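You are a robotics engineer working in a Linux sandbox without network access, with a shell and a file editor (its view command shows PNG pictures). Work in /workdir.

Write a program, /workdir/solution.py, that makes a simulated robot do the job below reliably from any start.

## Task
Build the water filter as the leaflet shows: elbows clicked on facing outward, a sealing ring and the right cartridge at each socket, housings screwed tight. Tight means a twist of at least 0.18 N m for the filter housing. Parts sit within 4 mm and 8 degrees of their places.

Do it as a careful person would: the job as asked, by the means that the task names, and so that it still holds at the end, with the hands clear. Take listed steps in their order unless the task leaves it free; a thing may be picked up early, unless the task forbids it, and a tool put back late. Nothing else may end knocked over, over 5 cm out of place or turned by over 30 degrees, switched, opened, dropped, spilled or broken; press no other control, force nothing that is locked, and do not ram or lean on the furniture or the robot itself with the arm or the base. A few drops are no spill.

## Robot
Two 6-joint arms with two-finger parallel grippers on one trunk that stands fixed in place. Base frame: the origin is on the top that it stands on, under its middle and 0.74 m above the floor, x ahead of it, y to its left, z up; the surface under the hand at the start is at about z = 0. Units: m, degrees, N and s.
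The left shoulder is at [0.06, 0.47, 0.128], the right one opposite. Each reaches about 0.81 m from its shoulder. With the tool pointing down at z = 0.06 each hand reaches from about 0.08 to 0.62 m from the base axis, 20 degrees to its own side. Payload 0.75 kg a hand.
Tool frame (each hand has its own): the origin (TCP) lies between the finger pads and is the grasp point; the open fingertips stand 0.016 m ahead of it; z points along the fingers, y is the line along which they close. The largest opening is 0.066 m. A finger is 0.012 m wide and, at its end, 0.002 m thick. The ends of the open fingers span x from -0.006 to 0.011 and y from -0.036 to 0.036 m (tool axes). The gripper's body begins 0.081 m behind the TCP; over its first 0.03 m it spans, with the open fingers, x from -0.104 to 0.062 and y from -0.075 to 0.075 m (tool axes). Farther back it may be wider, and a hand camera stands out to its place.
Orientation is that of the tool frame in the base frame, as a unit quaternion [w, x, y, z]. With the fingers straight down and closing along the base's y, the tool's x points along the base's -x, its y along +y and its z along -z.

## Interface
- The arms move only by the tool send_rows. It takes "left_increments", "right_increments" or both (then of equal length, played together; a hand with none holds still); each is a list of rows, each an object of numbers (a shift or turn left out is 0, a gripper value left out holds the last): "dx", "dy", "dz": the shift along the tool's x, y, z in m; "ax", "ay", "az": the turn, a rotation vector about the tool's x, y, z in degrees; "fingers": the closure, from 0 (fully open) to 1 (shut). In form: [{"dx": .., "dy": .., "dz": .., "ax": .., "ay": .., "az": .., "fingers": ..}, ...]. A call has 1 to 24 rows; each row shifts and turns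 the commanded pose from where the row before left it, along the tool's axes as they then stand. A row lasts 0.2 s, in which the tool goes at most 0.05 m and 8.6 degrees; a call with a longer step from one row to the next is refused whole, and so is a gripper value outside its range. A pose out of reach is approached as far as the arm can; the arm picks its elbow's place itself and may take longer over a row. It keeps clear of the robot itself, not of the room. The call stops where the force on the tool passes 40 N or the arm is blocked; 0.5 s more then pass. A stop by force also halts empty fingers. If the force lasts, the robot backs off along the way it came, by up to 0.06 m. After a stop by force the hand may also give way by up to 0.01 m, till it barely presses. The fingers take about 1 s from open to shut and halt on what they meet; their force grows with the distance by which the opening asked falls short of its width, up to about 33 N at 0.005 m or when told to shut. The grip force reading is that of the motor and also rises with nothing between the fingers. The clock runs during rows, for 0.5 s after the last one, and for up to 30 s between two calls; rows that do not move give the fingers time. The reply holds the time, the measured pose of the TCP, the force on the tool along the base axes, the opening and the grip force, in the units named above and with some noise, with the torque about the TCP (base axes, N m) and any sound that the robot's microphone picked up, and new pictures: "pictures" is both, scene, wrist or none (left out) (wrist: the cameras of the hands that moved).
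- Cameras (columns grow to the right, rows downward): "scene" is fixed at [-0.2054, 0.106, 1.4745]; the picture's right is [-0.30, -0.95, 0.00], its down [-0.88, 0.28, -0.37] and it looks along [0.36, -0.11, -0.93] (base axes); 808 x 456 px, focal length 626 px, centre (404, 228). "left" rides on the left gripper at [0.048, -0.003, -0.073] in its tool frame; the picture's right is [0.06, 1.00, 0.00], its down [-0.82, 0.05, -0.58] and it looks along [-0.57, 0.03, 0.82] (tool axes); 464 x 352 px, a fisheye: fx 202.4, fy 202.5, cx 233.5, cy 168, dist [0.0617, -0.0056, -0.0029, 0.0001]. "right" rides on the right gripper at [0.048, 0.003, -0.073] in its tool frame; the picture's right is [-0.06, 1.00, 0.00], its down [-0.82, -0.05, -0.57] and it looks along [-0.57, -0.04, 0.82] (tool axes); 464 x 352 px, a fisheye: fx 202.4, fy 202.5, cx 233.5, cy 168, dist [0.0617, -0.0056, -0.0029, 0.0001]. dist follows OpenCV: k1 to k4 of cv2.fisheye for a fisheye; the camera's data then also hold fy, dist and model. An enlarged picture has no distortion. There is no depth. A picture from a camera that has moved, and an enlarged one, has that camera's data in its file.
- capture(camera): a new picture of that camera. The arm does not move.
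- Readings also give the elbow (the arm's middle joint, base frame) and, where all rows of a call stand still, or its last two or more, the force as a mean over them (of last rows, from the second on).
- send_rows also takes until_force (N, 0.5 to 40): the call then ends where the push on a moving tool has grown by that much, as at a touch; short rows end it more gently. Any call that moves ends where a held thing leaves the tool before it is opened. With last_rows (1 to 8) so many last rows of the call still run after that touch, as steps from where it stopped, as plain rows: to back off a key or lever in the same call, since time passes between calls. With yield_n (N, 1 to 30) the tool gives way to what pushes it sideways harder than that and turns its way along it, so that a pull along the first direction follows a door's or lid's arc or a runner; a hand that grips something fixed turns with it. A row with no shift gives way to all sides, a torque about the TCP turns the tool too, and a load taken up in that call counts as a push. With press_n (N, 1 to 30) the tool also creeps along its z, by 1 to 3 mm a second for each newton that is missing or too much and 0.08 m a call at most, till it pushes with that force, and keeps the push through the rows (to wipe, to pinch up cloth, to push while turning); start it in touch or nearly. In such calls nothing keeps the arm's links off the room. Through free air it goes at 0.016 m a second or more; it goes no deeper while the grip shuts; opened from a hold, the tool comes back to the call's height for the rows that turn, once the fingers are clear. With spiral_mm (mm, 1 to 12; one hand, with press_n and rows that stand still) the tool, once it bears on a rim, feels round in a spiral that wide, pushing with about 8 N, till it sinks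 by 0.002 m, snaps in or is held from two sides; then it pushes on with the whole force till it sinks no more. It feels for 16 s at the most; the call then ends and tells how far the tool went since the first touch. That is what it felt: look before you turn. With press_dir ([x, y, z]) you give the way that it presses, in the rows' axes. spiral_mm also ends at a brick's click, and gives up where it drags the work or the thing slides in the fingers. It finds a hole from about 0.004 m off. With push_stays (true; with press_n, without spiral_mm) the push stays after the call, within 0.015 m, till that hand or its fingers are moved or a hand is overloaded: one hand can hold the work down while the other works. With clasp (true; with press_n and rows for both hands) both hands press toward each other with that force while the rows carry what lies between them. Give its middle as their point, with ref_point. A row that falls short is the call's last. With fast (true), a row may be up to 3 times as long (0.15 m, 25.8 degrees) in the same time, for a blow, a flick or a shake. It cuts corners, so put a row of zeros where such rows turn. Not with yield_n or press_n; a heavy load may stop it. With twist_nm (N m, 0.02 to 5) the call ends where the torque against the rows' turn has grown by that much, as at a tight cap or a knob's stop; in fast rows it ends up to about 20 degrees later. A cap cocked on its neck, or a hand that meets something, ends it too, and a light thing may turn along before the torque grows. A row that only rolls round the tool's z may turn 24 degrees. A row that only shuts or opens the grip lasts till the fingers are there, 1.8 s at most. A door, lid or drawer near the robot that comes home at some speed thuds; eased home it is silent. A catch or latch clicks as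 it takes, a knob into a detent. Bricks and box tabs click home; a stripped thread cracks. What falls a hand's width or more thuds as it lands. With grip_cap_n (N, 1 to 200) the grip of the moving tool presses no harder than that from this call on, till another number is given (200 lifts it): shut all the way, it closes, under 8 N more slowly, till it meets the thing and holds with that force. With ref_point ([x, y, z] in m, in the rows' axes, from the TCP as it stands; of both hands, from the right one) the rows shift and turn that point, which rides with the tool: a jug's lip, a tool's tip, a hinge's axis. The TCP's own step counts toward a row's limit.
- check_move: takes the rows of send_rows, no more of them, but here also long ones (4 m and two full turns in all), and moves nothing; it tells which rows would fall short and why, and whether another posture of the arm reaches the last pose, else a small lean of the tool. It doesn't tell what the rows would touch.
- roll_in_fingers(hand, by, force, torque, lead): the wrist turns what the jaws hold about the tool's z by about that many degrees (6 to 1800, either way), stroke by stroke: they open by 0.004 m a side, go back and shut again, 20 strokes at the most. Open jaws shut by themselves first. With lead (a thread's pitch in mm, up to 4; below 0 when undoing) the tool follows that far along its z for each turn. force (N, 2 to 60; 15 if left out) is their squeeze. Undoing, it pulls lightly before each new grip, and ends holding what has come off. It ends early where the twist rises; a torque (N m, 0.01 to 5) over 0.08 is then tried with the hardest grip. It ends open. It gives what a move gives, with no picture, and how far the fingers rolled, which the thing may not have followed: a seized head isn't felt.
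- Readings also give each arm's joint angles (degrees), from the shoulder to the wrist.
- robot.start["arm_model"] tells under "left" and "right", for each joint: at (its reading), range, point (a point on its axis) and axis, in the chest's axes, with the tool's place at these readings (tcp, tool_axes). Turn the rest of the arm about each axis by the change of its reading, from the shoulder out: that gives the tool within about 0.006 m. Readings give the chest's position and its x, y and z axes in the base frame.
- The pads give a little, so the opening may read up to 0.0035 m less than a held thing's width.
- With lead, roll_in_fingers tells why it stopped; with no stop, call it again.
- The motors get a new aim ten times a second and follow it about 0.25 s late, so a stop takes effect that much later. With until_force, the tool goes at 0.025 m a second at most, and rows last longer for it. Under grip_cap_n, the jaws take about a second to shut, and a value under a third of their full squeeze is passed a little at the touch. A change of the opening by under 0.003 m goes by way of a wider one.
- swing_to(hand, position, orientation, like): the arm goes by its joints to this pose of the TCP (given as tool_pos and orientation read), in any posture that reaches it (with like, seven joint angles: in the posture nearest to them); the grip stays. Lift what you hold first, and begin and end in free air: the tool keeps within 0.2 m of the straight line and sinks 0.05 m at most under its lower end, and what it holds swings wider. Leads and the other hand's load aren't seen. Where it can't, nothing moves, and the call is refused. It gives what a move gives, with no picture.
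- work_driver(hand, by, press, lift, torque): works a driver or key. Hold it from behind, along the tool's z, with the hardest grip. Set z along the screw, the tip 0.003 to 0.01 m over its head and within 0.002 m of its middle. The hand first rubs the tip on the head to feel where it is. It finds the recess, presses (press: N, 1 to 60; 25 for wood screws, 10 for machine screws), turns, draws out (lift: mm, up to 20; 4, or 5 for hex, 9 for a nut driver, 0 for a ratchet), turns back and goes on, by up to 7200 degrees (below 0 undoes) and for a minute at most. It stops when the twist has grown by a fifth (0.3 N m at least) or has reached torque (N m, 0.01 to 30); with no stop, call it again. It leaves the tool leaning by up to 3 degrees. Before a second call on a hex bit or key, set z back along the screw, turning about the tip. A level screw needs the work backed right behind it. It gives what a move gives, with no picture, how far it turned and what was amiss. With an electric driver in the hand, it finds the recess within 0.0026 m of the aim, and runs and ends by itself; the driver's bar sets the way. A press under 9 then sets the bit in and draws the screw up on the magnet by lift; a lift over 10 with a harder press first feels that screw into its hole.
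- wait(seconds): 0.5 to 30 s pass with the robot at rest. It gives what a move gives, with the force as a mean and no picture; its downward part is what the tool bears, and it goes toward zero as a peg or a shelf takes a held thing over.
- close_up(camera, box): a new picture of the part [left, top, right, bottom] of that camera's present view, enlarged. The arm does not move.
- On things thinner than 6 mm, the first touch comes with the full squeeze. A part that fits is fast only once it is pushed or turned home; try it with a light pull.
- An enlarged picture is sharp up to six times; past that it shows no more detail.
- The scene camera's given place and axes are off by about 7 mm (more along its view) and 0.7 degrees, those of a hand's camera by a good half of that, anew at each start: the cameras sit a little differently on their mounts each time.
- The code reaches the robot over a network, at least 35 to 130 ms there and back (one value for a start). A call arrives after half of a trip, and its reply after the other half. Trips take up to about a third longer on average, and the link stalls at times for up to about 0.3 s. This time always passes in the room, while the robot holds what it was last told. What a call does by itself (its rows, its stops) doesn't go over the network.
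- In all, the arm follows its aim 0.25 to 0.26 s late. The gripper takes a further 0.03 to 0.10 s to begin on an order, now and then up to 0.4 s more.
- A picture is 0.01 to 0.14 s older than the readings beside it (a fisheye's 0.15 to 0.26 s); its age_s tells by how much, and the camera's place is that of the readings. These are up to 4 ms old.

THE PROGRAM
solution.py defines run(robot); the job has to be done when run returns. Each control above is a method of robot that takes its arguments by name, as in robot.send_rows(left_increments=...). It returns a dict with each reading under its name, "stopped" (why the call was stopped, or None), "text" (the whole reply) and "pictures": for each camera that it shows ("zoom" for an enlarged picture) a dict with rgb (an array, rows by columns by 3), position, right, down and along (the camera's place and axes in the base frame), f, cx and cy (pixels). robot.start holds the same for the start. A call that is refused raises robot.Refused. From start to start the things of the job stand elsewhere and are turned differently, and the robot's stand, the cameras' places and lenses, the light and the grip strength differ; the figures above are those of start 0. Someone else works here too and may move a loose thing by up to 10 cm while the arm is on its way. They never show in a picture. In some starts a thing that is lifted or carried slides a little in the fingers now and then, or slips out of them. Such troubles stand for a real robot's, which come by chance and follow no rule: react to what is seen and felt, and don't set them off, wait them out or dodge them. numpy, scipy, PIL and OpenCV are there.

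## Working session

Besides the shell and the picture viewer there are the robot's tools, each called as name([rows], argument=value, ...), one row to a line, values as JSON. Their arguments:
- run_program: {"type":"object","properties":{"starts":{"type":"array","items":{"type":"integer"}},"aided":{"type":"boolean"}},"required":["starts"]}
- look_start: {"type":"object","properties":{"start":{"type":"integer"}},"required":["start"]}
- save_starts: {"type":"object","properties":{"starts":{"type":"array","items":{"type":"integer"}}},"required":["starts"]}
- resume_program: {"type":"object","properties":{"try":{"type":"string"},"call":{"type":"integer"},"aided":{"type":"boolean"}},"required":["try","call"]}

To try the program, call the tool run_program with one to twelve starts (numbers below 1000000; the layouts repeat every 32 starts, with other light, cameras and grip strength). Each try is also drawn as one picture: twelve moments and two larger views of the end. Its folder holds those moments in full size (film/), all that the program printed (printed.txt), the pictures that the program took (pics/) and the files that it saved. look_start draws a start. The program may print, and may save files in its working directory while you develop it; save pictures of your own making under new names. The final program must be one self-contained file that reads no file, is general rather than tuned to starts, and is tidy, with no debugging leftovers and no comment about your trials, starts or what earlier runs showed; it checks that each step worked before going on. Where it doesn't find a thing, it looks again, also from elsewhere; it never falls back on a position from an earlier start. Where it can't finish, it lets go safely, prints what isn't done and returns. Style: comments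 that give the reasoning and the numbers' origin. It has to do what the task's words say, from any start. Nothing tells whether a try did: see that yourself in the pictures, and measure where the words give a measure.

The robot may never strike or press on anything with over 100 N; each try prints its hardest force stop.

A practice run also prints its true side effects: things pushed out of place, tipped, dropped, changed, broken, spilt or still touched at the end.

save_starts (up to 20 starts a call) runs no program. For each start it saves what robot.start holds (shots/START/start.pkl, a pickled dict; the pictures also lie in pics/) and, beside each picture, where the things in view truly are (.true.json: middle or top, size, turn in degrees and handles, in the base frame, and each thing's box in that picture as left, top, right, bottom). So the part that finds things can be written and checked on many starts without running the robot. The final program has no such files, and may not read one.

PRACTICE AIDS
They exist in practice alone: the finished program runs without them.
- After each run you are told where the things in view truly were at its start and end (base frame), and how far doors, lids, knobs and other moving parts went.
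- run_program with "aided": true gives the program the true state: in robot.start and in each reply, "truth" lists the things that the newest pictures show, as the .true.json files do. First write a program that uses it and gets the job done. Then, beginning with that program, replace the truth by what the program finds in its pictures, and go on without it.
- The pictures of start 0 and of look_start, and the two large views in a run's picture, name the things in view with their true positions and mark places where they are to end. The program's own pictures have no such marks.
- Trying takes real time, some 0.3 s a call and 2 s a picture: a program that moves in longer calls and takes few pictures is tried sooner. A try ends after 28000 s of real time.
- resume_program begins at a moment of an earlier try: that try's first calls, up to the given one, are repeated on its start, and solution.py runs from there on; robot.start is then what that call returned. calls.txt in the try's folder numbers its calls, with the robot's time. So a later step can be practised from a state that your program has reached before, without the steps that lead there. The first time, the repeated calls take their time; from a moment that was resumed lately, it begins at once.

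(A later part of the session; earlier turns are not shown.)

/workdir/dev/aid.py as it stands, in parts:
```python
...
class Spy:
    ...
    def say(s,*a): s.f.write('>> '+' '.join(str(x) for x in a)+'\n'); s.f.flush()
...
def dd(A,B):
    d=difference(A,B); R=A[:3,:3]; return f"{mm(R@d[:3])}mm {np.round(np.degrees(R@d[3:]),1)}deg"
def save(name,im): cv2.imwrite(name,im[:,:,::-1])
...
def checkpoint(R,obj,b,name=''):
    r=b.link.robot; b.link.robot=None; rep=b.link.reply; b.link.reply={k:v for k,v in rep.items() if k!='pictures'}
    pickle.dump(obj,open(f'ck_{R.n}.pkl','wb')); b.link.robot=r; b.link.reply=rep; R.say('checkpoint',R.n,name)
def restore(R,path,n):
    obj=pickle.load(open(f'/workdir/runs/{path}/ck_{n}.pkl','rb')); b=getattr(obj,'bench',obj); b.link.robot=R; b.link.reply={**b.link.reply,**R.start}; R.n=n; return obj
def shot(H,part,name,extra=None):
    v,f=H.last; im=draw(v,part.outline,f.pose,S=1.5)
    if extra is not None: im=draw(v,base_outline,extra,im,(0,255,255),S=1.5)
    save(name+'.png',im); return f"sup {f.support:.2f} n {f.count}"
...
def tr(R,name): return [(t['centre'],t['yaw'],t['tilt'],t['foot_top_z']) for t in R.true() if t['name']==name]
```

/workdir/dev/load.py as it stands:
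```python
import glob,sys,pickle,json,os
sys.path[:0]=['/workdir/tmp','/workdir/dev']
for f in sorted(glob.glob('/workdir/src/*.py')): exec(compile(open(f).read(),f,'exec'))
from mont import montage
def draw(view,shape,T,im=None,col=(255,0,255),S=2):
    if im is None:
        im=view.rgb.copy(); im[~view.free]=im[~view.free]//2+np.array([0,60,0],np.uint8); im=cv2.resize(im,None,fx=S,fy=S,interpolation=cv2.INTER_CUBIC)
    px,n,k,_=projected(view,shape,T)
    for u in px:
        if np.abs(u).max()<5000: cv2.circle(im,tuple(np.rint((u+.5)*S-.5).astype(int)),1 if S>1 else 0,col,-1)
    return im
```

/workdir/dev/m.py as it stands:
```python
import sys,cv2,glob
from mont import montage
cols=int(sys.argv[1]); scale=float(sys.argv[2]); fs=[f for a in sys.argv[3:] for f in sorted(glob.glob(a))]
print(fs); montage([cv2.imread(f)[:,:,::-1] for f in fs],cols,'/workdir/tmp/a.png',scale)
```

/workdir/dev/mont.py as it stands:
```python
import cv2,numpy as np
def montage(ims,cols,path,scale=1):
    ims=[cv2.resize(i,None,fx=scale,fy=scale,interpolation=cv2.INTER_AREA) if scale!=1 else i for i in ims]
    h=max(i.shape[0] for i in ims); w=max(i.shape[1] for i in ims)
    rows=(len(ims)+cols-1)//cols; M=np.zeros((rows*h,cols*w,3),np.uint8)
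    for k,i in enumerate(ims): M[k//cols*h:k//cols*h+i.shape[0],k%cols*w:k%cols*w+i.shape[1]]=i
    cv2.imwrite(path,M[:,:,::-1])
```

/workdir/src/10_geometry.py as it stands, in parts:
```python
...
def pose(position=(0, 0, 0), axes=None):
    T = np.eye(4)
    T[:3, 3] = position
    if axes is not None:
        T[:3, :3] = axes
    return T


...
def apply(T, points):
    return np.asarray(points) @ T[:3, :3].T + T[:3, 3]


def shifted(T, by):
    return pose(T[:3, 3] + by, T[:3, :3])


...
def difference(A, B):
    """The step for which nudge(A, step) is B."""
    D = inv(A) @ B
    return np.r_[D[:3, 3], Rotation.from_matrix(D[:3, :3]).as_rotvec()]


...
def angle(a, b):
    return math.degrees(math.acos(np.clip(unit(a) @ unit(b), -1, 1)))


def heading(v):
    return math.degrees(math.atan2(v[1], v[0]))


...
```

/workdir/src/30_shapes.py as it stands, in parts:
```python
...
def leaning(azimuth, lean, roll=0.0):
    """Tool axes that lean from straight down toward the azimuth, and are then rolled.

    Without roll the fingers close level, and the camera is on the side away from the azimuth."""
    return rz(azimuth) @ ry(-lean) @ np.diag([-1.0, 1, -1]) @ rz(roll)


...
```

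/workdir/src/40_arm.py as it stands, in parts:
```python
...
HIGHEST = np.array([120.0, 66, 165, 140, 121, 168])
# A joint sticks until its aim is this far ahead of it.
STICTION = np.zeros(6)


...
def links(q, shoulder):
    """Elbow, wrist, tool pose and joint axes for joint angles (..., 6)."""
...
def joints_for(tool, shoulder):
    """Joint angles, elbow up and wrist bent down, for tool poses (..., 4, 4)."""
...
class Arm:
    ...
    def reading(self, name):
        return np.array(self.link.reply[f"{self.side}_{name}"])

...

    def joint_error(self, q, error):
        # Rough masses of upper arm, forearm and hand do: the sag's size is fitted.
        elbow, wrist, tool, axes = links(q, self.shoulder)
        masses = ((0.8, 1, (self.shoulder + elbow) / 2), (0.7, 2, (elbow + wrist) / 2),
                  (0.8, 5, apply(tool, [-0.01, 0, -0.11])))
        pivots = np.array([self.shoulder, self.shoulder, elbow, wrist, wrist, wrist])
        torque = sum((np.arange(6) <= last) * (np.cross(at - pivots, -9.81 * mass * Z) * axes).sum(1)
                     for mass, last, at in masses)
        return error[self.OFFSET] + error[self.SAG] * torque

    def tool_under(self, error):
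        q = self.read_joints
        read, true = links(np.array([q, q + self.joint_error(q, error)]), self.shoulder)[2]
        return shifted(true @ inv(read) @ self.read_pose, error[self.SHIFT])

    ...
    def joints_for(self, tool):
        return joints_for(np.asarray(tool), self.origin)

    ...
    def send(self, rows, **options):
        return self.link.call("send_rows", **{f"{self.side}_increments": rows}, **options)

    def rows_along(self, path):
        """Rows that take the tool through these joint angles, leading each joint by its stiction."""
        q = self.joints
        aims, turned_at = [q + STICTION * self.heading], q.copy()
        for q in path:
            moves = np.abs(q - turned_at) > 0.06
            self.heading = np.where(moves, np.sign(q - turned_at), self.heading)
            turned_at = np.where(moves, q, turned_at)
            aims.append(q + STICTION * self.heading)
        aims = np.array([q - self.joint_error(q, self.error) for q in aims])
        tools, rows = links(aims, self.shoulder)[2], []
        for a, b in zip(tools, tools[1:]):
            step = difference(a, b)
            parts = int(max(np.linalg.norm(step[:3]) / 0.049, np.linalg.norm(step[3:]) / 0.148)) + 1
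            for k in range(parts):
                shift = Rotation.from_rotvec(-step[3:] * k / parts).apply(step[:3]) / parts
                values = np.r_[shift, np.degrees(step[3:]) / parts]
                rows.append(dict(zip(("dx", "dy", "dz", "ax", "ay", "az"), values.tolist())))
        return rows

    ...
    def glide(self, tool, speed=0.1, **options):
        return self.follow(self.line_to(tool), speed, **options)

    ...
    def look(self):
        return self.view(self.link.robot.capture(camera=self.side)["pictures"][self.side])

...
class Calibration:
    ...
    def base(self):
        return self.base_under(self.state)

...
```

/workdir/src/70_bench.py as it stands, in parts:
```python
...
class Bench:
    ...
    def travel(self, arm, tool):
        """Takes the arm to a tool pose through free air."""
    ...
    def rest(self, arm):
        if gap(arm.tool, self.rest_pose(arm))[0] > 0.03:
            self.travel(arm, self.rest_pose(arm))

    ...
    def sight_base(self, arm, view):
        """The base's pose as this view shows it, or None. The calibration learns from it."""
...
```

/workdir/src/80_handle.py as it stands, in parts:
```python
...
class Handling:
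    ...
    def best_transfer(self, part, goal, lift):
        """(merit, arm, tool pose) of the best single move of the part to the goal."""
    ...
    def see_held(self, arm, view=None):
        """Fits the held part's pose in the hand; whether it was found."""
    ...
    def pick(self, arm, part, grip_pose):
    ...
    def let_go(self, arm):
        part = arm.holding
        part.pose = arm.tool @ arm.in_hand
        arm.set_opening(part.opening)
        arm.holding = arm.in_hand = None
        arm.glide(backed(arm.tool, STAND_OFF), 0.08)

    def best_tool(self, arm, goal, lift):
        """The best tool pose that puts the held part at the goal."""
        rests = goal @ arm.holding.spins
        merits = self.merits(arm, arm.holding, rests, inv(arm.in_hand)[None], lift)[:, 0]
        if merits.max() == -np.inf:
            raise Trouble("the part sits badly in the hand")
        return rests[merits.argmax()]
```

View /workdir/tmp/a.png

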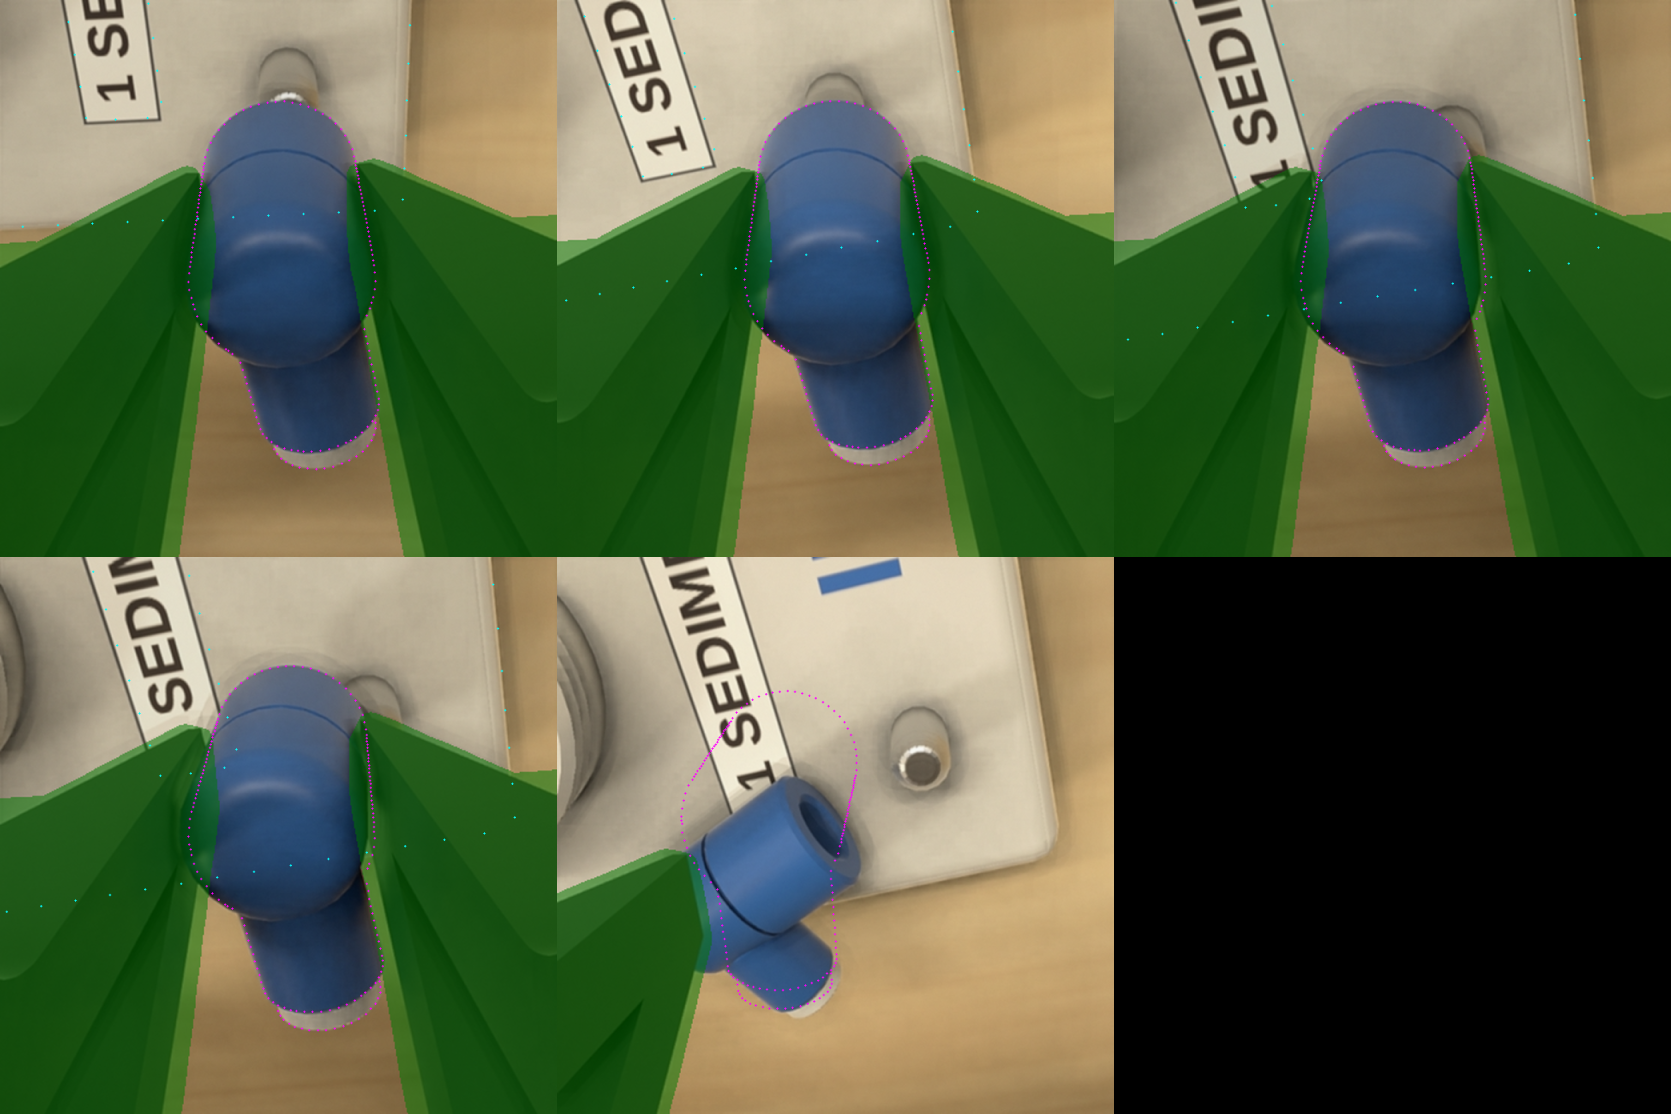

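```bash
cd /workdir && cat > solution.py <<'E'
import sys; sys.path.insert(0,'/workdir/dev')
from aid import *
@guard
def run(R):
    b=Bench(R); L=[]
    for a in b.arms: b.rest(a)
    for a in b.arms:
        s=np.sign(a.shoulder[1])
        for p,lean in (((.2,.13*s,.2),0),((.33,-.05*s,.2),30)):
            T=pose(p,leaning(heading(np.array(p)-a.shoulder),lean)); b.travel(a,T)
            q0=a.joints_for(a.read_pose); cmd=q0.copy(); rec=[]
            for d in [2]+[.3]*2+[-.3]*9+[0]*2+[.3]*9+[-3,0,0,3,0,0]:
                A,B=links(np.array([cmd,cmd+d]),a.shoulder)[2]; cmd=cmd+d; st=difference(A,B); n=1 if abs(d)<1 else 5
                rows=[]
                for k in range(n):
                    v=np.r_[Rotation.from_rotvec(-st[3:]*k/n).apply(st[:3])/n,np.degrees(st[3:])/n]; rows.append(dict(zip(("dx","dy","dz","ax","ay","az"),v.tolist())))
                a.send(rows+[{}]); rec.append((cmd-q0,a.joints_for(a.read_pose)-q0,a.read_joints-q0))
            L.append((a.side,q0,np.array(rec)))
        b.rest(a)
    pickle.dump(L,open('log.pkl','wb'))
E
```

```text
(no output)
```

run_program(starts=[3,21])

```text
start 3: the program ran to its end; ended at 147 s after 124 calls; force stops 0; side effects: none; picture: runs/012_start3/film.png
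truly, at the start (base frame, m): filter base middle [0.231, -0.063, 0.027], turned 4.0 degrees; sealing ring middle [0.277, 0.385, 0.023], turned 79.0 degrees; sediment cartridge middle [0.37, 0.283, 0.065], turned 79.0 degrees; sealing ring middle [0.262, 0.304, 0.023], turned 79.0 degrees; carbon cartridge middle [0.319, 0.092, 0.053], turned 163.0 degrees; sealing ring middle [0.246, 0.224, 0.023], turned 79.0 degrees; membrane cartridge middle [0.341, 0.397, 0.065], turned -117.0 degrees; filter housing middle [0.428, -0.32, 0.075], turned 79.0 degrees; filter housing middle [0.307, -0.342, 0.075], turned -164.0 degrees; filter housing middle [0.449, -0.43, 0.075], turned 98.0 degrees; blue elbow middle [0.199, -0.285, 0.016], turned -17.0 degrees; green elbow middle [0.245, -0.351, 0.028], turned 97.0 degrees; ribbed board middle [0.33, 0.291, 0.014], turned -101.0 degrees; leaflet middle [0.62, -0.011, 0.133], turned -87.0 degrees; peg board middle [0.356, -0.337, 0.012], turned -90.0 degrees
truly, at the end (base frame, m): filter base middle [0.231, -0.063, 0.027], turned 4.0 degrees; sealing ring middle [0.277, 0.385, 0.023], turned 79.0 degrees; sediment cartridge middle [0.37, 0.283, 0.065], turned 79.0 degrees; sealing ring middle [0.262, 0.304, 0.023], turned 79.0 degrees; carbon cartridge middle [0.319, 0.092, 0.053], turned 163.0 degrees; sealing ring middle [0.246, 0.224, 0.023], turned 79.0 degrees; membrane cartridge middle [0.341, 0.397, 0.065], turned -117.0 degrees; filter housing middle [0.428, -0.32, 0.075], turned 79.0 degrees; filter housing middle [0.307, -0.342, 0.075], turned -164.0 degrees; filter housing middle [0.449, -0.43, 0.075], turned 98.0 degrees; blue elbow middle [0.199, -0.285, 0.016], turned -17.0 degrees; green elbow middle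 [0.245, -0.351, 0.028], turned 97.0 degrees; peg board middle [0.356, -0.337, 0.012], turned -90.0 degrees; ribbed board middle [0.33, 0.291, 0.014], turned -101.0 degrees; folded t-shirt middle [0.326, 0.7, 0.03], turned -89.0 degrees; folded t-shirt middle [0.334, 0.703, 0.01], turned -91.0 degrees

start 21: the program ran to its end; ended at 155 s after 124 calls; force stops 0; side effects: none; picture: runs/012_start21/film.png
truly, at the start (base frame, m): filter base middle [0.286, 0.008, 0.027], turned 6.0 degrees; sealing ring middle [0.248, 0.348, 0.023], turned 88.0 degrees; sediment cartridge middle [0.354, 0.262, 0.065], turned 88.0 degrees; sealing ring middle [0.244, 0.266, 0.023], turned 88.0 degrees; carbon cartridge middle [0.425, 0.179, 0.065], turned 113.0 degrees; sealing ring middle [0.241, 0.184, 0.023], turned 88.0 degrees; membrane cartridge middle [0.358, 0.384, 0.065], turned 161.0 degrees; filter housing middle [0.476, -0.299, 0.075], turned -88.0 degrees; filter housing middle [0.354, -0.379, 0.075], turned 94.0 degrees; filter housing middle [0.445, -0.504, 0.063], turned -98.0 degrees; blue elbow middle [0.313, -0.313, 0.028], turned -41.0 degrees; green elbow middle [0.271, -0.398, 0.028], turned 133.0 degrees; ribbed board middle [0.314, 0.264, 0.014], turned -92.0 degrees; leaflet middle [0.622, -0.043, 0.133], turned -89.0 degrees; peg board middle [0.366, -0.348, 0.012], turned -87.0 degrees
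truly, at the end (base frame, m): filter base middle [0.286, 0.008, 0.027], turned 6.0 degrees; sealing ring middle [0.248, 0.348, 0.023], turned 88.0 degrees; sediment cartridge middle [0.354, 0.262, 0.065], turned 88.0 degrees; sealing ring middle [0.244, 0.266, 0.023], turned 88.0 degrees; carbon cartridge middle [0.425, 0.179, 0.065], turned 113.0 degrees; sealing ring middle [0.241, 0.184, 0.023], turned 88.0 degrees; membrane cartridge middle [0.358, 0.384, 0.065], turned 161.0 degrees; filter housing middle [0.476, -0.299, 0.075], turned -88.0 degrees; filter housing middle [0.354, -0.379, 0.075], turned 94.0 degrees; filter housing middle [0.445, -0.504, 0.063], turned -98.0 degrees; blue elbow middle [0.313, -0.313, 0.028], turned -41.0 degrees; green elbow middle [0.271, -0.398, 0.028], turned 133.0 degrees; peg board middle [0.366, -0.348, 0.012], turned -87.0 degrees; ribbed board middle [0.314, 0.264, 0.014], turned -92.0 degrees; folded t-shirt middle [0.325, 0.7, 0.03], turned -89.0 degrees; folded t-shirt middle [0.333, 0.703, 0.01], turned -91.0 degrees
```

```bash
cd /workdir/dev && cat > stic2.py <<'E'
from aid import *
from PIL import Image, ImageDraw
np.set_printoptions(precision=2,suppress=True,linewidth=200)
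W=300;H=200; im=Image.new('RGB',(W*6,H*8),'white'); d=ImageDraw.Draw(im); row=0
for r in ('012_start3','012_start21'):
    for side,q0,rec in pickle.load(open(f'../runs/{r}/log.pkl','rb')):
        print(r,side,q0.round(0))
        for j in range(6):
            lag=rec[:,0,j]-rec[:,1,j]; lag-=lag.mean()
            P=[(j*W+10+k*9.5,row*H+H/2-l*80) for k,l in enumerate(lag)]; d.line(P,'blue'); [d.ellipse((x-2,y-2,x+2,y+2),'red') for x,y in P]
            for y in (-1,-.5,0,.5,1): d.line([(j*W,row*H+H/2-y*80),(j*W+W-8,row*H+H/2-y*80)],'lightgrey')
        row+=1
im.save('../tmp/a.png')
E
python stic2.py
```

```text
012_start3 left [-68.   1.  94.   1.  85.  -1.]
012_start3 left [-63.  26.  64.   1.  61.  -0.]
012_start3 right [67.  2. 93. -0. 86. -0.]
012_start3 right [63. 26. 65.  0. 60. -0.]
012_start21 left [-68.   2.  93.   1.  86.  -0.]
012_start21 left [-63.  26.  64.   1.  61.  -0.]
012_start21 right [68.  2. 94. -1. 85.  0.]
012_start21 right [63. 26. 64. -0. 61.  1.]
```

View /workdir/tmp/a.png

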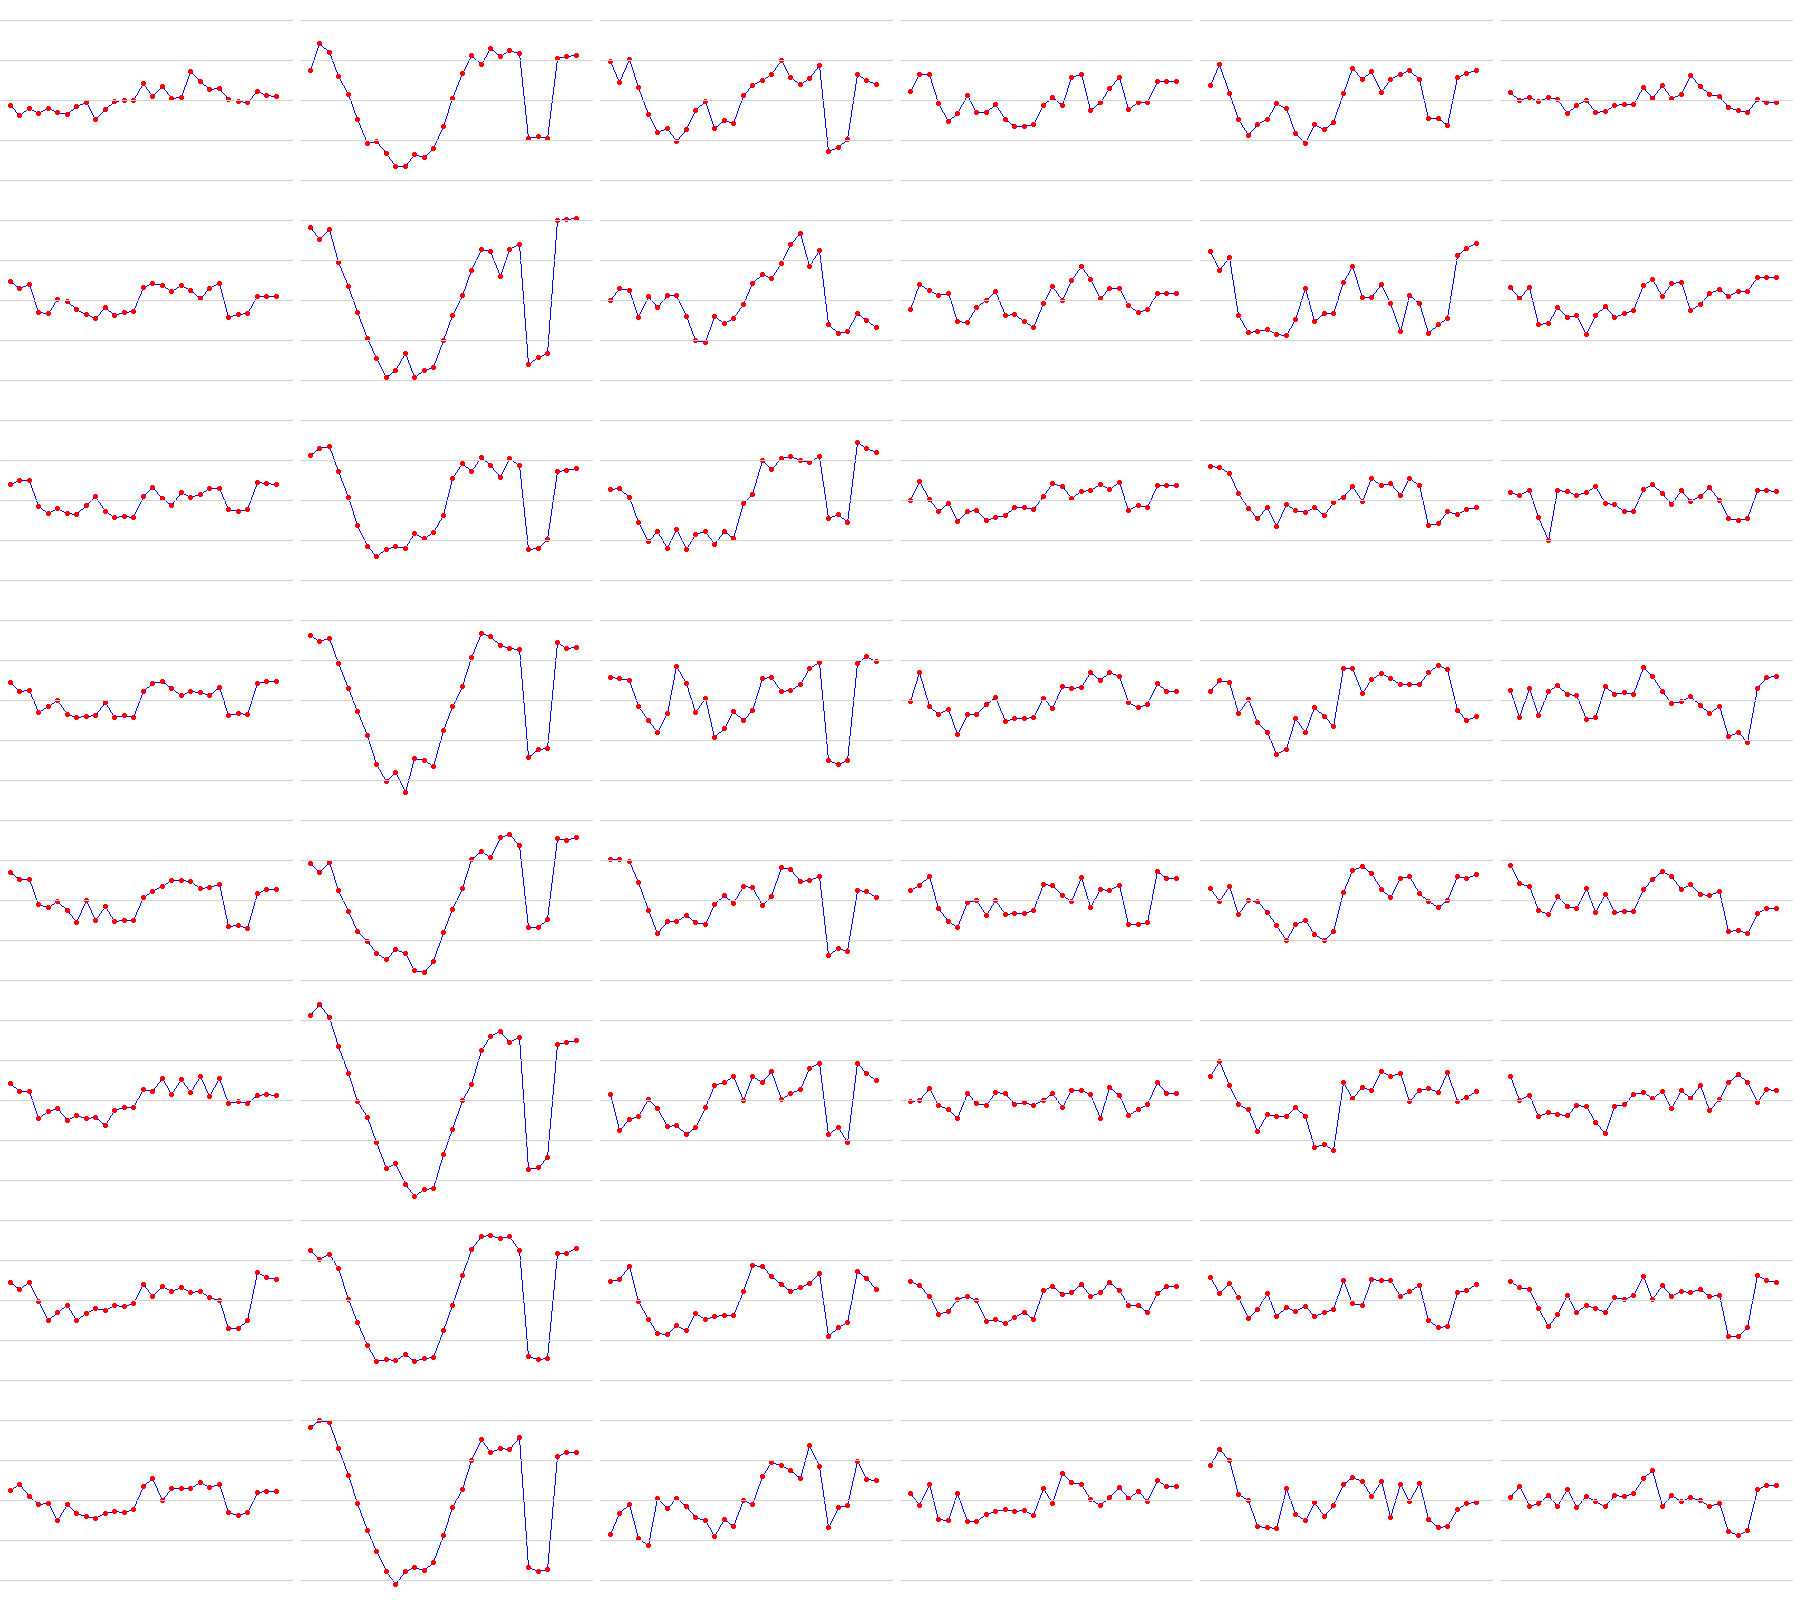

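```bash
cd /workdir && python - <<'E'
s=open('src/40_arm.py').read()
s=s.replace('''# A joint sticks until its aim is this far ahead of it.
STICTION = np.zeros(6)
''','''# A joint sticks until its aim is ahead of it by these degrees, and these more for each N m
# that it bears: nine tenths of what small steps to and fro measure, so as not to overshoot.
STICTION, STICTION_BY_LOAD = np.array([0.16, 0.22, 0.28, 0.14, 0.21, 0.12]), np.array([0, 0.08, 0, 0, 0, 0])
''')
old=s[s.index("    def joint_error(self"):s.index("    def tool_under")]
s=s.replace(old,'''    def weight_on(self, q):
        """The torque of gravity on each joint. Rough masses do, since the sag's size is fitted."""
        elbow, wrist, tool, axes = links(q, self.shoulder)
        masses = ((0.8, 1, (self.shoulder + elbow) / 2), (0.7, 2, (elbow + wrist) / 2),
                  (0.8, 5, apply(tool, [-0.01, 0, -0.11])))
        pivots = np.array([self.shoulder, self.shoulder, elbow, wrist, wrist, wrist])
        return sum((np.arange(6) <= last) * (np.cross(at - pivots, -9.81 * mass * Z) * axes).sum(1)
                   for mass, last, at in masses)

    def joint_error(self, q, error):
        return error[self.OFFSET] + error[self.SAG] * self.weight_on(q)

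''')
old=s[s.index("        q = self.joints\n        aims, turned_at"):s.index("        tools, rows = links(aims")]
s=s.replace(old,'''        aims, turned_at = [], self.joints
        for q in [turned_at, *path]:
            moves = np.abs(q - turned_at) > 0.08
            self.heading = np.where(moves, np.sign(q - turned_at), self.heading)
            turned_at = np.where(moves, q, turned_at)
            lead = self.heading * (STICTION + STICTION_BY_LOAD * np.abs(self.weight_on(q)))
            aims.append(q + lead - self.joint_error(q, self.error))
''').replace("links(aims, self.shoulder)","links(np.array(aims), self.shoulder)")
open('src/40_arm.py','w').write(s)
E
cat > solution.py <<'E'
import sys; sys.path.insert(0,'/workdir/dev')
from aid import *
@guard
def run(R):
    H=restore(R,*(('010_start3',61) if R.start['t']<95 else ('010_start21',64))); b=H.bench
    a,part,seat,B=H.cur; seat=pose((*STEMS[0],SLAB[2]),rz(180))
    def st(): R.say('foot',dd(B@seat,a.tool@a.in_hand))
    old=a.in_hand; H.see_held(a); R.say(shot(H,part,f'z0',B),dd(old,a.in_hand))
    for up in (.027,.023,.02,.018,.016,.014,.011,.008,.005,.002,0,0,-.002):
        a.glide(shifted(B@seat,up*Z)@inv(a.in_hand),.03); R.say(up); st()
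        if a.reading('contact_force')[2]>22: break
    R.say(H.see_held(a),shot(H,part,f'z2',B)); st()
    checkpoint(R,H,b)
E
```

```text
(no output)
```

resume_program(try="010_start3", call=61)

```text
start 3: the program ran to its end; ended at 110 s after 15 calls; force stops 0; side effects: wf inlet is still touched; picture: runs/013_start3/film.png
truly, at the start (base frame, m): filter base middle [0.231, -0.063, 0.027], turned 4.0 degrees; sealing ring middle [0.277, 0.385, 0.023], turned 79.0 degrees; sediment cartridge middle [0.37, 0.283, 0.065], turned 79.0 degrees; sealing ring middle [0.262, 0.304, 0.023], turned 79.0 degrees; carbon cartridge middle [0.319, 0.092, 0.053], turned 163.0 degrees; sealing ring middle [0.246, 0.224, 0.023], turned 79.0 degrees; membrane cartridge middle [0.341, 0.397, 0.065], turned -117.0 degrees; filter housing middle [0.428, -0.32, 0.075], turned 79.0 degrees; filter housing middle [0.307, -0.342, 0.075], turned -164.0 degrees; filter housing middle [0.449, -0.43, 0.075], turned 98.0 degrees; blue elbow middle [0.199, -0.285, 0.016], turned -17.0 degrees; green elbow middle [0.245, -0.351, 0.028], turned 97.0 degrees; ribbed board middle [0.33, 0.291, 0.014], turned -101.0 degrees; leaflet middle [0.62, -0.011, 0.133], turned -87.0 degrees; peg board middle [0.356, -0.337, 0.012], turned -90.0 degrees
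truly, at the end (base frame, m): filter base middle [0.231, -0.063, 0.027], turned 4.0 degrees; sealing ring middle [0.277, 0.385, 0.023], turned 79.0 degrees; sediment cartridge middle [0.37, 0.283, 0.065], turned 79.0 degrees; sealing ring middle [0.262, 0.304, 0.023], turned 79.0 degrees; carbon cartridge middle [0.319, 0.092, 0.053], turned 163.0 degrees; sealing ring middle [0.246, 0.224, 0.023], turned 79.0 degrees; membrane cartridge middle [0.341, 0.397, 0.065], turned -117.0 degrees; filter housing middle [0.428, -0.32, 0.075], turned 79.0 degrees; filter housing middle [0.307, -0.342, 0.075], turned -164.0 degrees; filter housing middle [0.449, -0.43, 0.075], turned 98.0 degrees; blue elbow middle [0.12, -0.117, 0.046], turned 5.0 degrees; green elbow middle [0.245, -0.351, 0.028], turned 97.0 degrees; peg board middle [0.356, -0.337, 0.012], turned -90.0 degrees; ribbed board middle [0.33, 0.291, 0.014], turned -101.0 degrees; folded t-shirt middle [0.326, 0.7, 0.03], turned -89.0 degrees; red t-shirt middle [0.114, 0.692, 0.02], its own corners (two of the hem, then the upper outer ends) [[0.07, 0.713, 0.001], [0.102, 0.709, 0.002], [0.052, 0.722, 0.003], [0.145, 0.638, 0.001]], the middle of its top edge [0.122, 0.761, 0.002], 28% lying open
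```

resume_program(try="010_start21", call=64)

```text
start 21: the program ran to its end; ended at 117 s after 15 calls; force stops 0; side effects: wf inlet is still touched; picture: runs/014_start21/film.png
truly, at the start (base frame, m): filter base middle [0.286, 0.008, 0.027], turned 6.0 degrees; sealing ring middle [0.248, 0.348, 0.023], turned 88.0 degrees; sediment cartridge middle [0.354, 0.262, 0.065], turned 88.0 degrees; sealing ring middle [0.244, 0.266, 0.023], turned 88.0 degrees; carbon cartridge middle [0.425, 0.179, 0.065], turned 113.0 degrees; sealing ring middle [0.241, 0.184, 0.023], turned 88.0 degrees; membrane cartridge middle [0.358, 0.384, 0.065], turned 161.0 degrees; filter housing middle [0.476, -0.299, 0.075], turned -88.0 degrees; filter housing middle [0.354, -0.379, 0.075], turned 94.0 degrees; filter housing middle [0.445, -0.504, 0.063], turned -98.0 degrees; blue elbow middle [0.313, -0.313, 0.028], turned -41.0 degrees; green elbow middle [0.271, -0.398, 0.028], turned 133.0 degrees; ribbed board middle [0.314, 0.264, 0.014], turned -92.0 degrees; leaflet middle [0.622, -0.043, 0.133], turned -89.0 degrees; peg board middle [0.366, -0.348, 0.012], turned -87.0 degrees
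truly, at the end (base frame, m): filter base middle [0.286, 0.008, 0.027], turned 6.0 degrees; sealing ring middle [0.248, 0.348, 0.023], turned 88.0 degrees; sediment cartridge middle [0.354, 0.262, 0.065], turned 88.0 degrees; sealing ring middle [0.244, 0.266, 0.023], turned 88.0 degrees; carbon cartridge middle [0.425, 0.179, 0.065], turned 113.0 degrees; sealing ring middle [0.241, 0.184, 0.023], turned 88.0 degrees; membrane cartridge middle [0.358, 0.384, 0.065], turned 161.0 degrees; filter housing middle [0.476, -0.299, 0.075], turned -88.0 degrees; filter housing middle [0.354, -0.379, 0.075], turned 94.0 degrees; filter housing middle [0.445, -0.504, 0.063], turned -98.0 degrees; blue elbow middle [0.177, -0.05, 0.046], turned 6.0 degrees; green elbow middle [0.271, -0.398, 0.028], turned 133.0 degrees; ribbed board middle [0.314, 0.264, 0.014], turned -92.0 degrees; peg board middle [0.366, -0.348, 0.012], turned -87.0 degrees; folded t-shirt middle [0.325, 0.7, 0.03], turned -89.0 degrees; folded t-shirt middle [0.333, 0.703, 0.01], turned -91.0 degrees
```

```bash
cd /workdir && cat runs/013_start3/spy.txt runs/014_start21/spy.txt | cut -c1-330 | sed "s/send_rows {'right_increments'//"; cd dev; python m.py 4 0.7 ../runs/01{3_start3,4_start21}/z?.png
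```

```text
#62 t=0 close_up {'camera': 'right', 'box': [196, 101, 273, 218]}  F M w= 
>> sup 0.98 n 83 [ 0.3  0.  -1.3]mm [ 0.1 -2.4 -9.1]deg
#63 t=95.0 : 5} [0.1345, -0.1181, 0.0836] F[0.8, 2.8, -1.2] M[-0.1, 0.03, -0.03] w=0.0178 
>> 0.027
>> foot [ 0.1  0.4 28.3]mm [0.  0.3 0. ]deg
#64 t=96.3 : 4} [0.1342, -0.118, 0.0781] F[0.8, 0.3, 1.0] M[-0.15, 0.05, -0.01] w=0.0178 
>> 0.023
>> foot [-0.   0.5 22.8]mm [ 0.1  0.1 -0.2]deg
#65 t=97.5 : 3} [0.1348, -0.1189, 0.0744] F[0.1, -0.4, 1.8] M[0.0, 0.04, -0.04] w=0.0178 
>> 0.02
>> foot [ 0.7 -0.6 18.9]mm [-0.3 -0.3  0.3]deg
#66 t=98.5 : 2} [0.1329, -0.1186, 0.0726] F[0.9, 1.4, 1.6] M[-0.04, 0.01, 0.01] w=0.0178 
>> 0.018
>> foot [-1.3 -0.2 17.3]mm [-0.   0.2 -0. ]deg
#67 t=99.6 : 3} [0.1346, -0.1183, 0.072] F[0.1, 1.1, 1.1] M[-0.1, 0.06, -0.03] w=0.0178 
>> 0.016
>> foot [ 0.5  0.1 16.6]mm [-0.  -0.1 -0. ]deg
#68 t=100.8 : 3} [0.1348, -0.1179, 0.0708] F[-0.2, 0.9, 2.2] M[-0.09, 0.01, -0.03] w=0.0178 
>> 0.014
>> foot [ 0.8  0.6 15.4]mm [ 0.2 -0.1 -0. ]deg
#69 t=102.2 : 4} [0.1343, -0.119, 0.0654] F[-0.5, 0.1, 0.7] M[-0.01, 0.02, 0.0] w=0.0178 
>> 0.011
>> foot [ 0.4 -0.8 10. ]mm [-0.2 -0.1  0. ]deg
#70 t=103.4 : 3} [0.1334, -0.118, 0.0629] F[-0.4, 1.2, 1.4] M[-0.07, -0.05, 0.01] w=0.0178 
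>> 0.008
>> foot [-0.5  0.4  7.6]mm [-0.   0.2 -0.4]deg
#71 t=104.6 : 3} [0.1344, -0.1188, 0.0605] F[0.5, 1.5, 0.9] M[-0.07, 0.04, -0.02] w=0.0178 
>> 0.005
>> foot [ 0.6 -0.4  5.1]mm [ 0.1 -0.  -0.2]deg
#72 t=106.0 : 4} [0.1339, -0.1186, 0.0575] F[-0.6, -1.7, 3.7] M[0.03, 0.03, 0.0] w=0.0178 
>> 0.002
>> foot [ 0.2 -0.2  2.1]mm [ 0.1 -0.1  0.4]deg
#73 t=107.2 : 3} [0.1337, -0.1184, 0.0564] F[0.5, -5.3, 9.9] M[0.06, -0.02, -0.03] w=0.0178 heard: snap
>> 0
>> foot [-0.  -0.1  1. ]mm [-0.1 -0.1  0.2]deg
#74 t=108.2 : 2} [0.1337, -0.1183, 0.0564] F[0.0, -6.0, 12.5] M[-0.04, -0.06, 0.02] w=0.0178 
>> 0
>> foot [-0.   0.1  1. ]mm [ 0.1 -0.1  0.1]deg
#75 t=109.5 : 4} [0.1337, -0.1183, 0.0564] F[-0.7, -7.4, 17.7] M[-0.09, -0.07, -0.04] w=0.0178 
>> -0.002
>> foot [-0.  0.  1.]mm [-0.1 -0.2 -0.1]deg
#76 t=109.5 close_up {'camera': 'right', 'box': [195, 101, 275, 219]}  F M w= 
>> True sup 0.99 n 83
>> foot [0.1 0.1 1.1]mm [ 0.4 -0.6  0.3]deg
>> checkpoint 76 
#65 t=0 close_up {'camera': 'right', 'box': [199, 82, 290, 197]}  F M w= 
>> sup 0.77 n 84 [ 0.7 -0.8 -2.2]mm [ 0.9 -4.7  0.2]deg
#66 t=100.9 : 4} [0.1827, -0.0512, 0.0795] F[-0.8, -2.9, -0.2] M[0.03, -0.03, 0.03] w=0.0178 
>> 0.027
>> foot [-1.7 -3.4 22.9]mm [-0.8  0.1  0.2]deg
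#67 t=102.3 : 4} [0.1848, -0.0466, 0.0789] F[-0.5, -1.1, 0.4] M[-0.09, 0.02, -0.02] w=0.0178 
>> 0.023
>> foot [ 0.6  1.5 22.3]mm [ 0.1 -0.  -0.1]deg
#68 t=103.5 : 3} [0.1854, -0.0484, 0.0768] F[-1.0, 0.5, 0.7] M[-0.12, -0.02, -0.03] w=0.0178 
>> 0.02
>> foot [ 1.2 -0.3 20.3]mm [ 0.  -0.1 -0.1]deg
#69 t=104.8 : 3} [0.1842, -0.0485, 0.0752] F[-0.5, -1.0, 1.0] M[-0.07, -0.05, 0.0] w=0.0178 
>> 0.018
>> foot [-0.1 -0.4 18.7]mm [-0.   0.2 -0.1]deg
#70 t=106.0 : 3} [0.1833, -0.0471, 0.0726] F[-0.3, 0.0, 1.8] M[-0.12, 0.04, -0.04] w=0.0178 
>> 0.016
>> foot [-0.8  0.9 16. ]mm [-0.  -0.1  0.2]deg
#71 t=107.3 : 3} [0.1844, -0.0482, 0.0702] F[-0.6, -0.3, 0.7] M[-0.08, -0.04, 0.03] w=0.0178 
>> 0.014
>> foot [ 0.2 -0.2 13.6]mm [-0.   0.   0.1]deg
#72 t=108.5 : 3} [0.1848, -0.0482, 0.0678] F[-0.6, -0.5, 1.1] M[-0.11, 0.03, -0.06] w=0.0178 
>> 0.011
>> foot [ 0.7 -0.1 11.3]mm [ 0.  -0.1 -0.3]deg
#73 t=110.0 : 4} [0.1845, -0.0479, 0.0654] F[0.0, 0.7, 1.1] M[-0.13, -0.02, -0.05] w=0.0178 
>> 0.008
>> foot [0.5 0.3 8.9]mm [ 0.2 -0.2  0.1]deg
#74 t=111.4 : 4} [0.1844, -0.0481, 0.0619] F[1.3, 1.0, 1.3] M[0.15, -0.04, 0.02] w=0.0178 
>> 0.005
>> foot [0.3 0.  5.4]mm [0.2 0.1 0.1]deg
#75 t=112.8 : 4} [0.1847, -0.048, 0.0589] F[1.3, 2.0, 1.2] M[-0.03, -0.04, -0.01] w=0.0178 
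>> 0.002
>> foot [0.6 0.1 2.4]mm [ 0.1  0.1 -0.2]deg
#76 t=114.1 : 3} [0.1845, -0.0479, 0.058] F[0.7, -1.3, 5.7] M[0.0, -0.01, -0.02] w=0.0178 
>> 0
>> foot [0.6 0.1 1.5]mm [ 0.1 -0.2 -0.3]deg
#77 t=115.3 : 3} [0.1851, -0.0474, 0.0571] F[1.1, 0.6, 9.6] M[-0.06, -0.01, -0.09] w=0.0178 heard: snap
>> 0
>> foot [1.2 0.6 0.6]mm [ 0.1 -0.2 -0.1]deg
#78 t=116.5 : 3} [0.1851, -0.0475, 0.0571] F[1.7, 0.8, 11.0] M[0.03, -0.01, -0.09] w=0.0178 
>> -0.002
>> foot [1.2 0.6 0.6]mm [ 0.2 -0.2  0.1]deg
#79 t=116.5 close_up {'camera': 'right', 'box': [196, 76, 291, 198]}  F M w= 
>> True sup 0.73 n 79
>> foot [1.1 0.3 0.7]mm [-0.4  0.2 -0.1]deg
>> checkpoint 79 
['../runs/013_start3/z0.png', '../runs/013_start3/z2.png', '../runs/014_start21/z0.png', '../runs/014_start21/z2.png']
```

View /workdir/tmp/a.png

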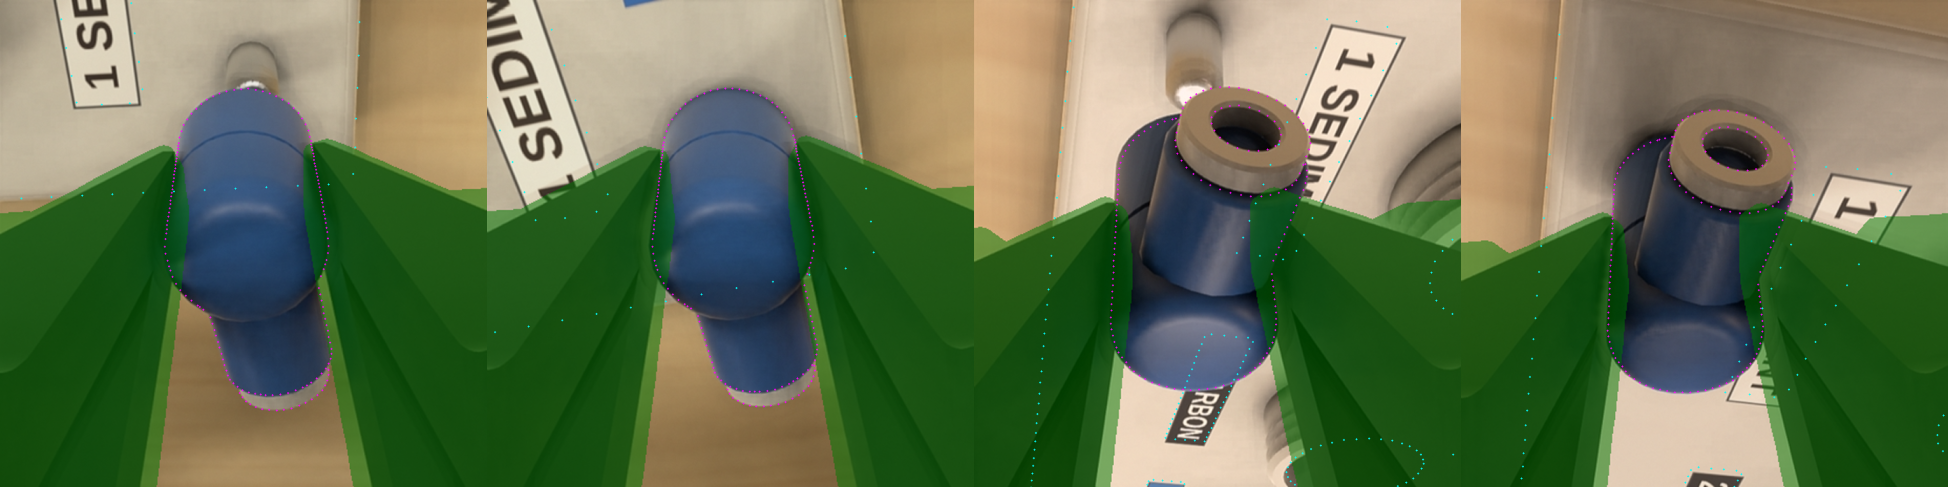

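```bash
cd /workdir && cat >> dev/aid.py <<'E'
def probe(R,H,part,seat,entry,stop,tag,lift=None):
    b=H.bench; lift=entry+.012
    m,a,rest,g=H.best_transfer(part,b.base@seat,lift); R.say(part.name,m,a.side,'lean',angle(g[:3,2],-Z))
    if m==-np.inf: return None
    part.pose=rest
    ok=H.pick(a,part,g); R.say('picked',ok,a.width,shot(H,part,tag+'0'),dd(inv(g),a.in_hand))
    goal=H.best_tool(a,b.base@seat,lift); seat=inv(b.base)@goal
    b.travel(a,shifted(goal,lift*Z)@inv(a.in_hand)); v=a.look(); B=b.sight_base(a,v)
    if B is None: R.say('no base'); B=b.base
    R.say('base',dd(b.base,B)); old=a.in_hand; H.see_held(a); R.say(shot(H,part,tag+'1',B),dd(old,a.in_hand))
    def st(up): R.say(f'{up*1000:.0f} foot',dd(B@seat,a.tool@a.in_hand))
    ups=[entry+.009,entry+.006,entry+.003,entry+.001,entry-.002,entry-.005]
    while ups[-1]>stop+.001: ups.append(max(stop,ups[-1]-(.004 if ups[-1]<.035 else .025)))
    miss=0
    for k,up in enumerate(ups):
        a.glide(shifted(B@seat,up*Z)@inv(a.in_hand),.03); st(up)
        miss=(a.tool@a.in_hand)[2,3]-(B@seat)[2,3]-up
        if miss>.003 and k>1: break
        if part.kind=='housing' and .02<up<.036 and not hasattr(part,'again'):
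            part.again=1; v=a.look(); B2=b.sight_base(a,v); B=B if B2 is None else B2;  old=a.in_hand; H.see_held(a); R.say(B2 is None,shot(H,part,tag+'1b',B),dd(old,a.in_hand))
    old=a.in_hand; H.see_held(a); R.say(shot(H,part,tag+'2',B),dd(old,a.in_hand)); st(up)
    if miss>.002: a.glide(shifted(a.tool,miss*Z))
    H.let_go(a); R.say(H.see(a,part,.003),shot(H,part,tag+'3'),dd(B@seat,part.pose)); b.rest(a)
    R.say('truth',tr(R,part.name)); checkpoint(R,H,b,tag)
E
cat > solution.py <<'E'
import sys; sys.path.insert(0,'/workdir/dev')
from aid import *
@guard
def run(R):
    H=restore(R,*(('013_start3',76) if R.start['t']<113 else ('014_start21',79))); b=H.bench
    a,part,seat,B=H.cur; a.glide(shifted(a.tool,.005*Z)); H.let_go(a); R.say(H.see(a,part,.003),dd(B@seat,part.pose)); b.rest(a)
    for k in (1,):
        probe(R,H,b.rings[k],pose((*SOCKETS[k],SLAB[2])),.019,.001,'r')
        probe(R,H,b.cartridges[k],pose((*SOCKETS[k],SLAB[2])),.026,-.005,'c')
        probe(R,H,b.housings[k],pose((*SOCKETS[k],SLAB[2])),b.cartridges[k].pose[2,3]+.105-.028,0,'h')
E
```

```text
(no output)
```

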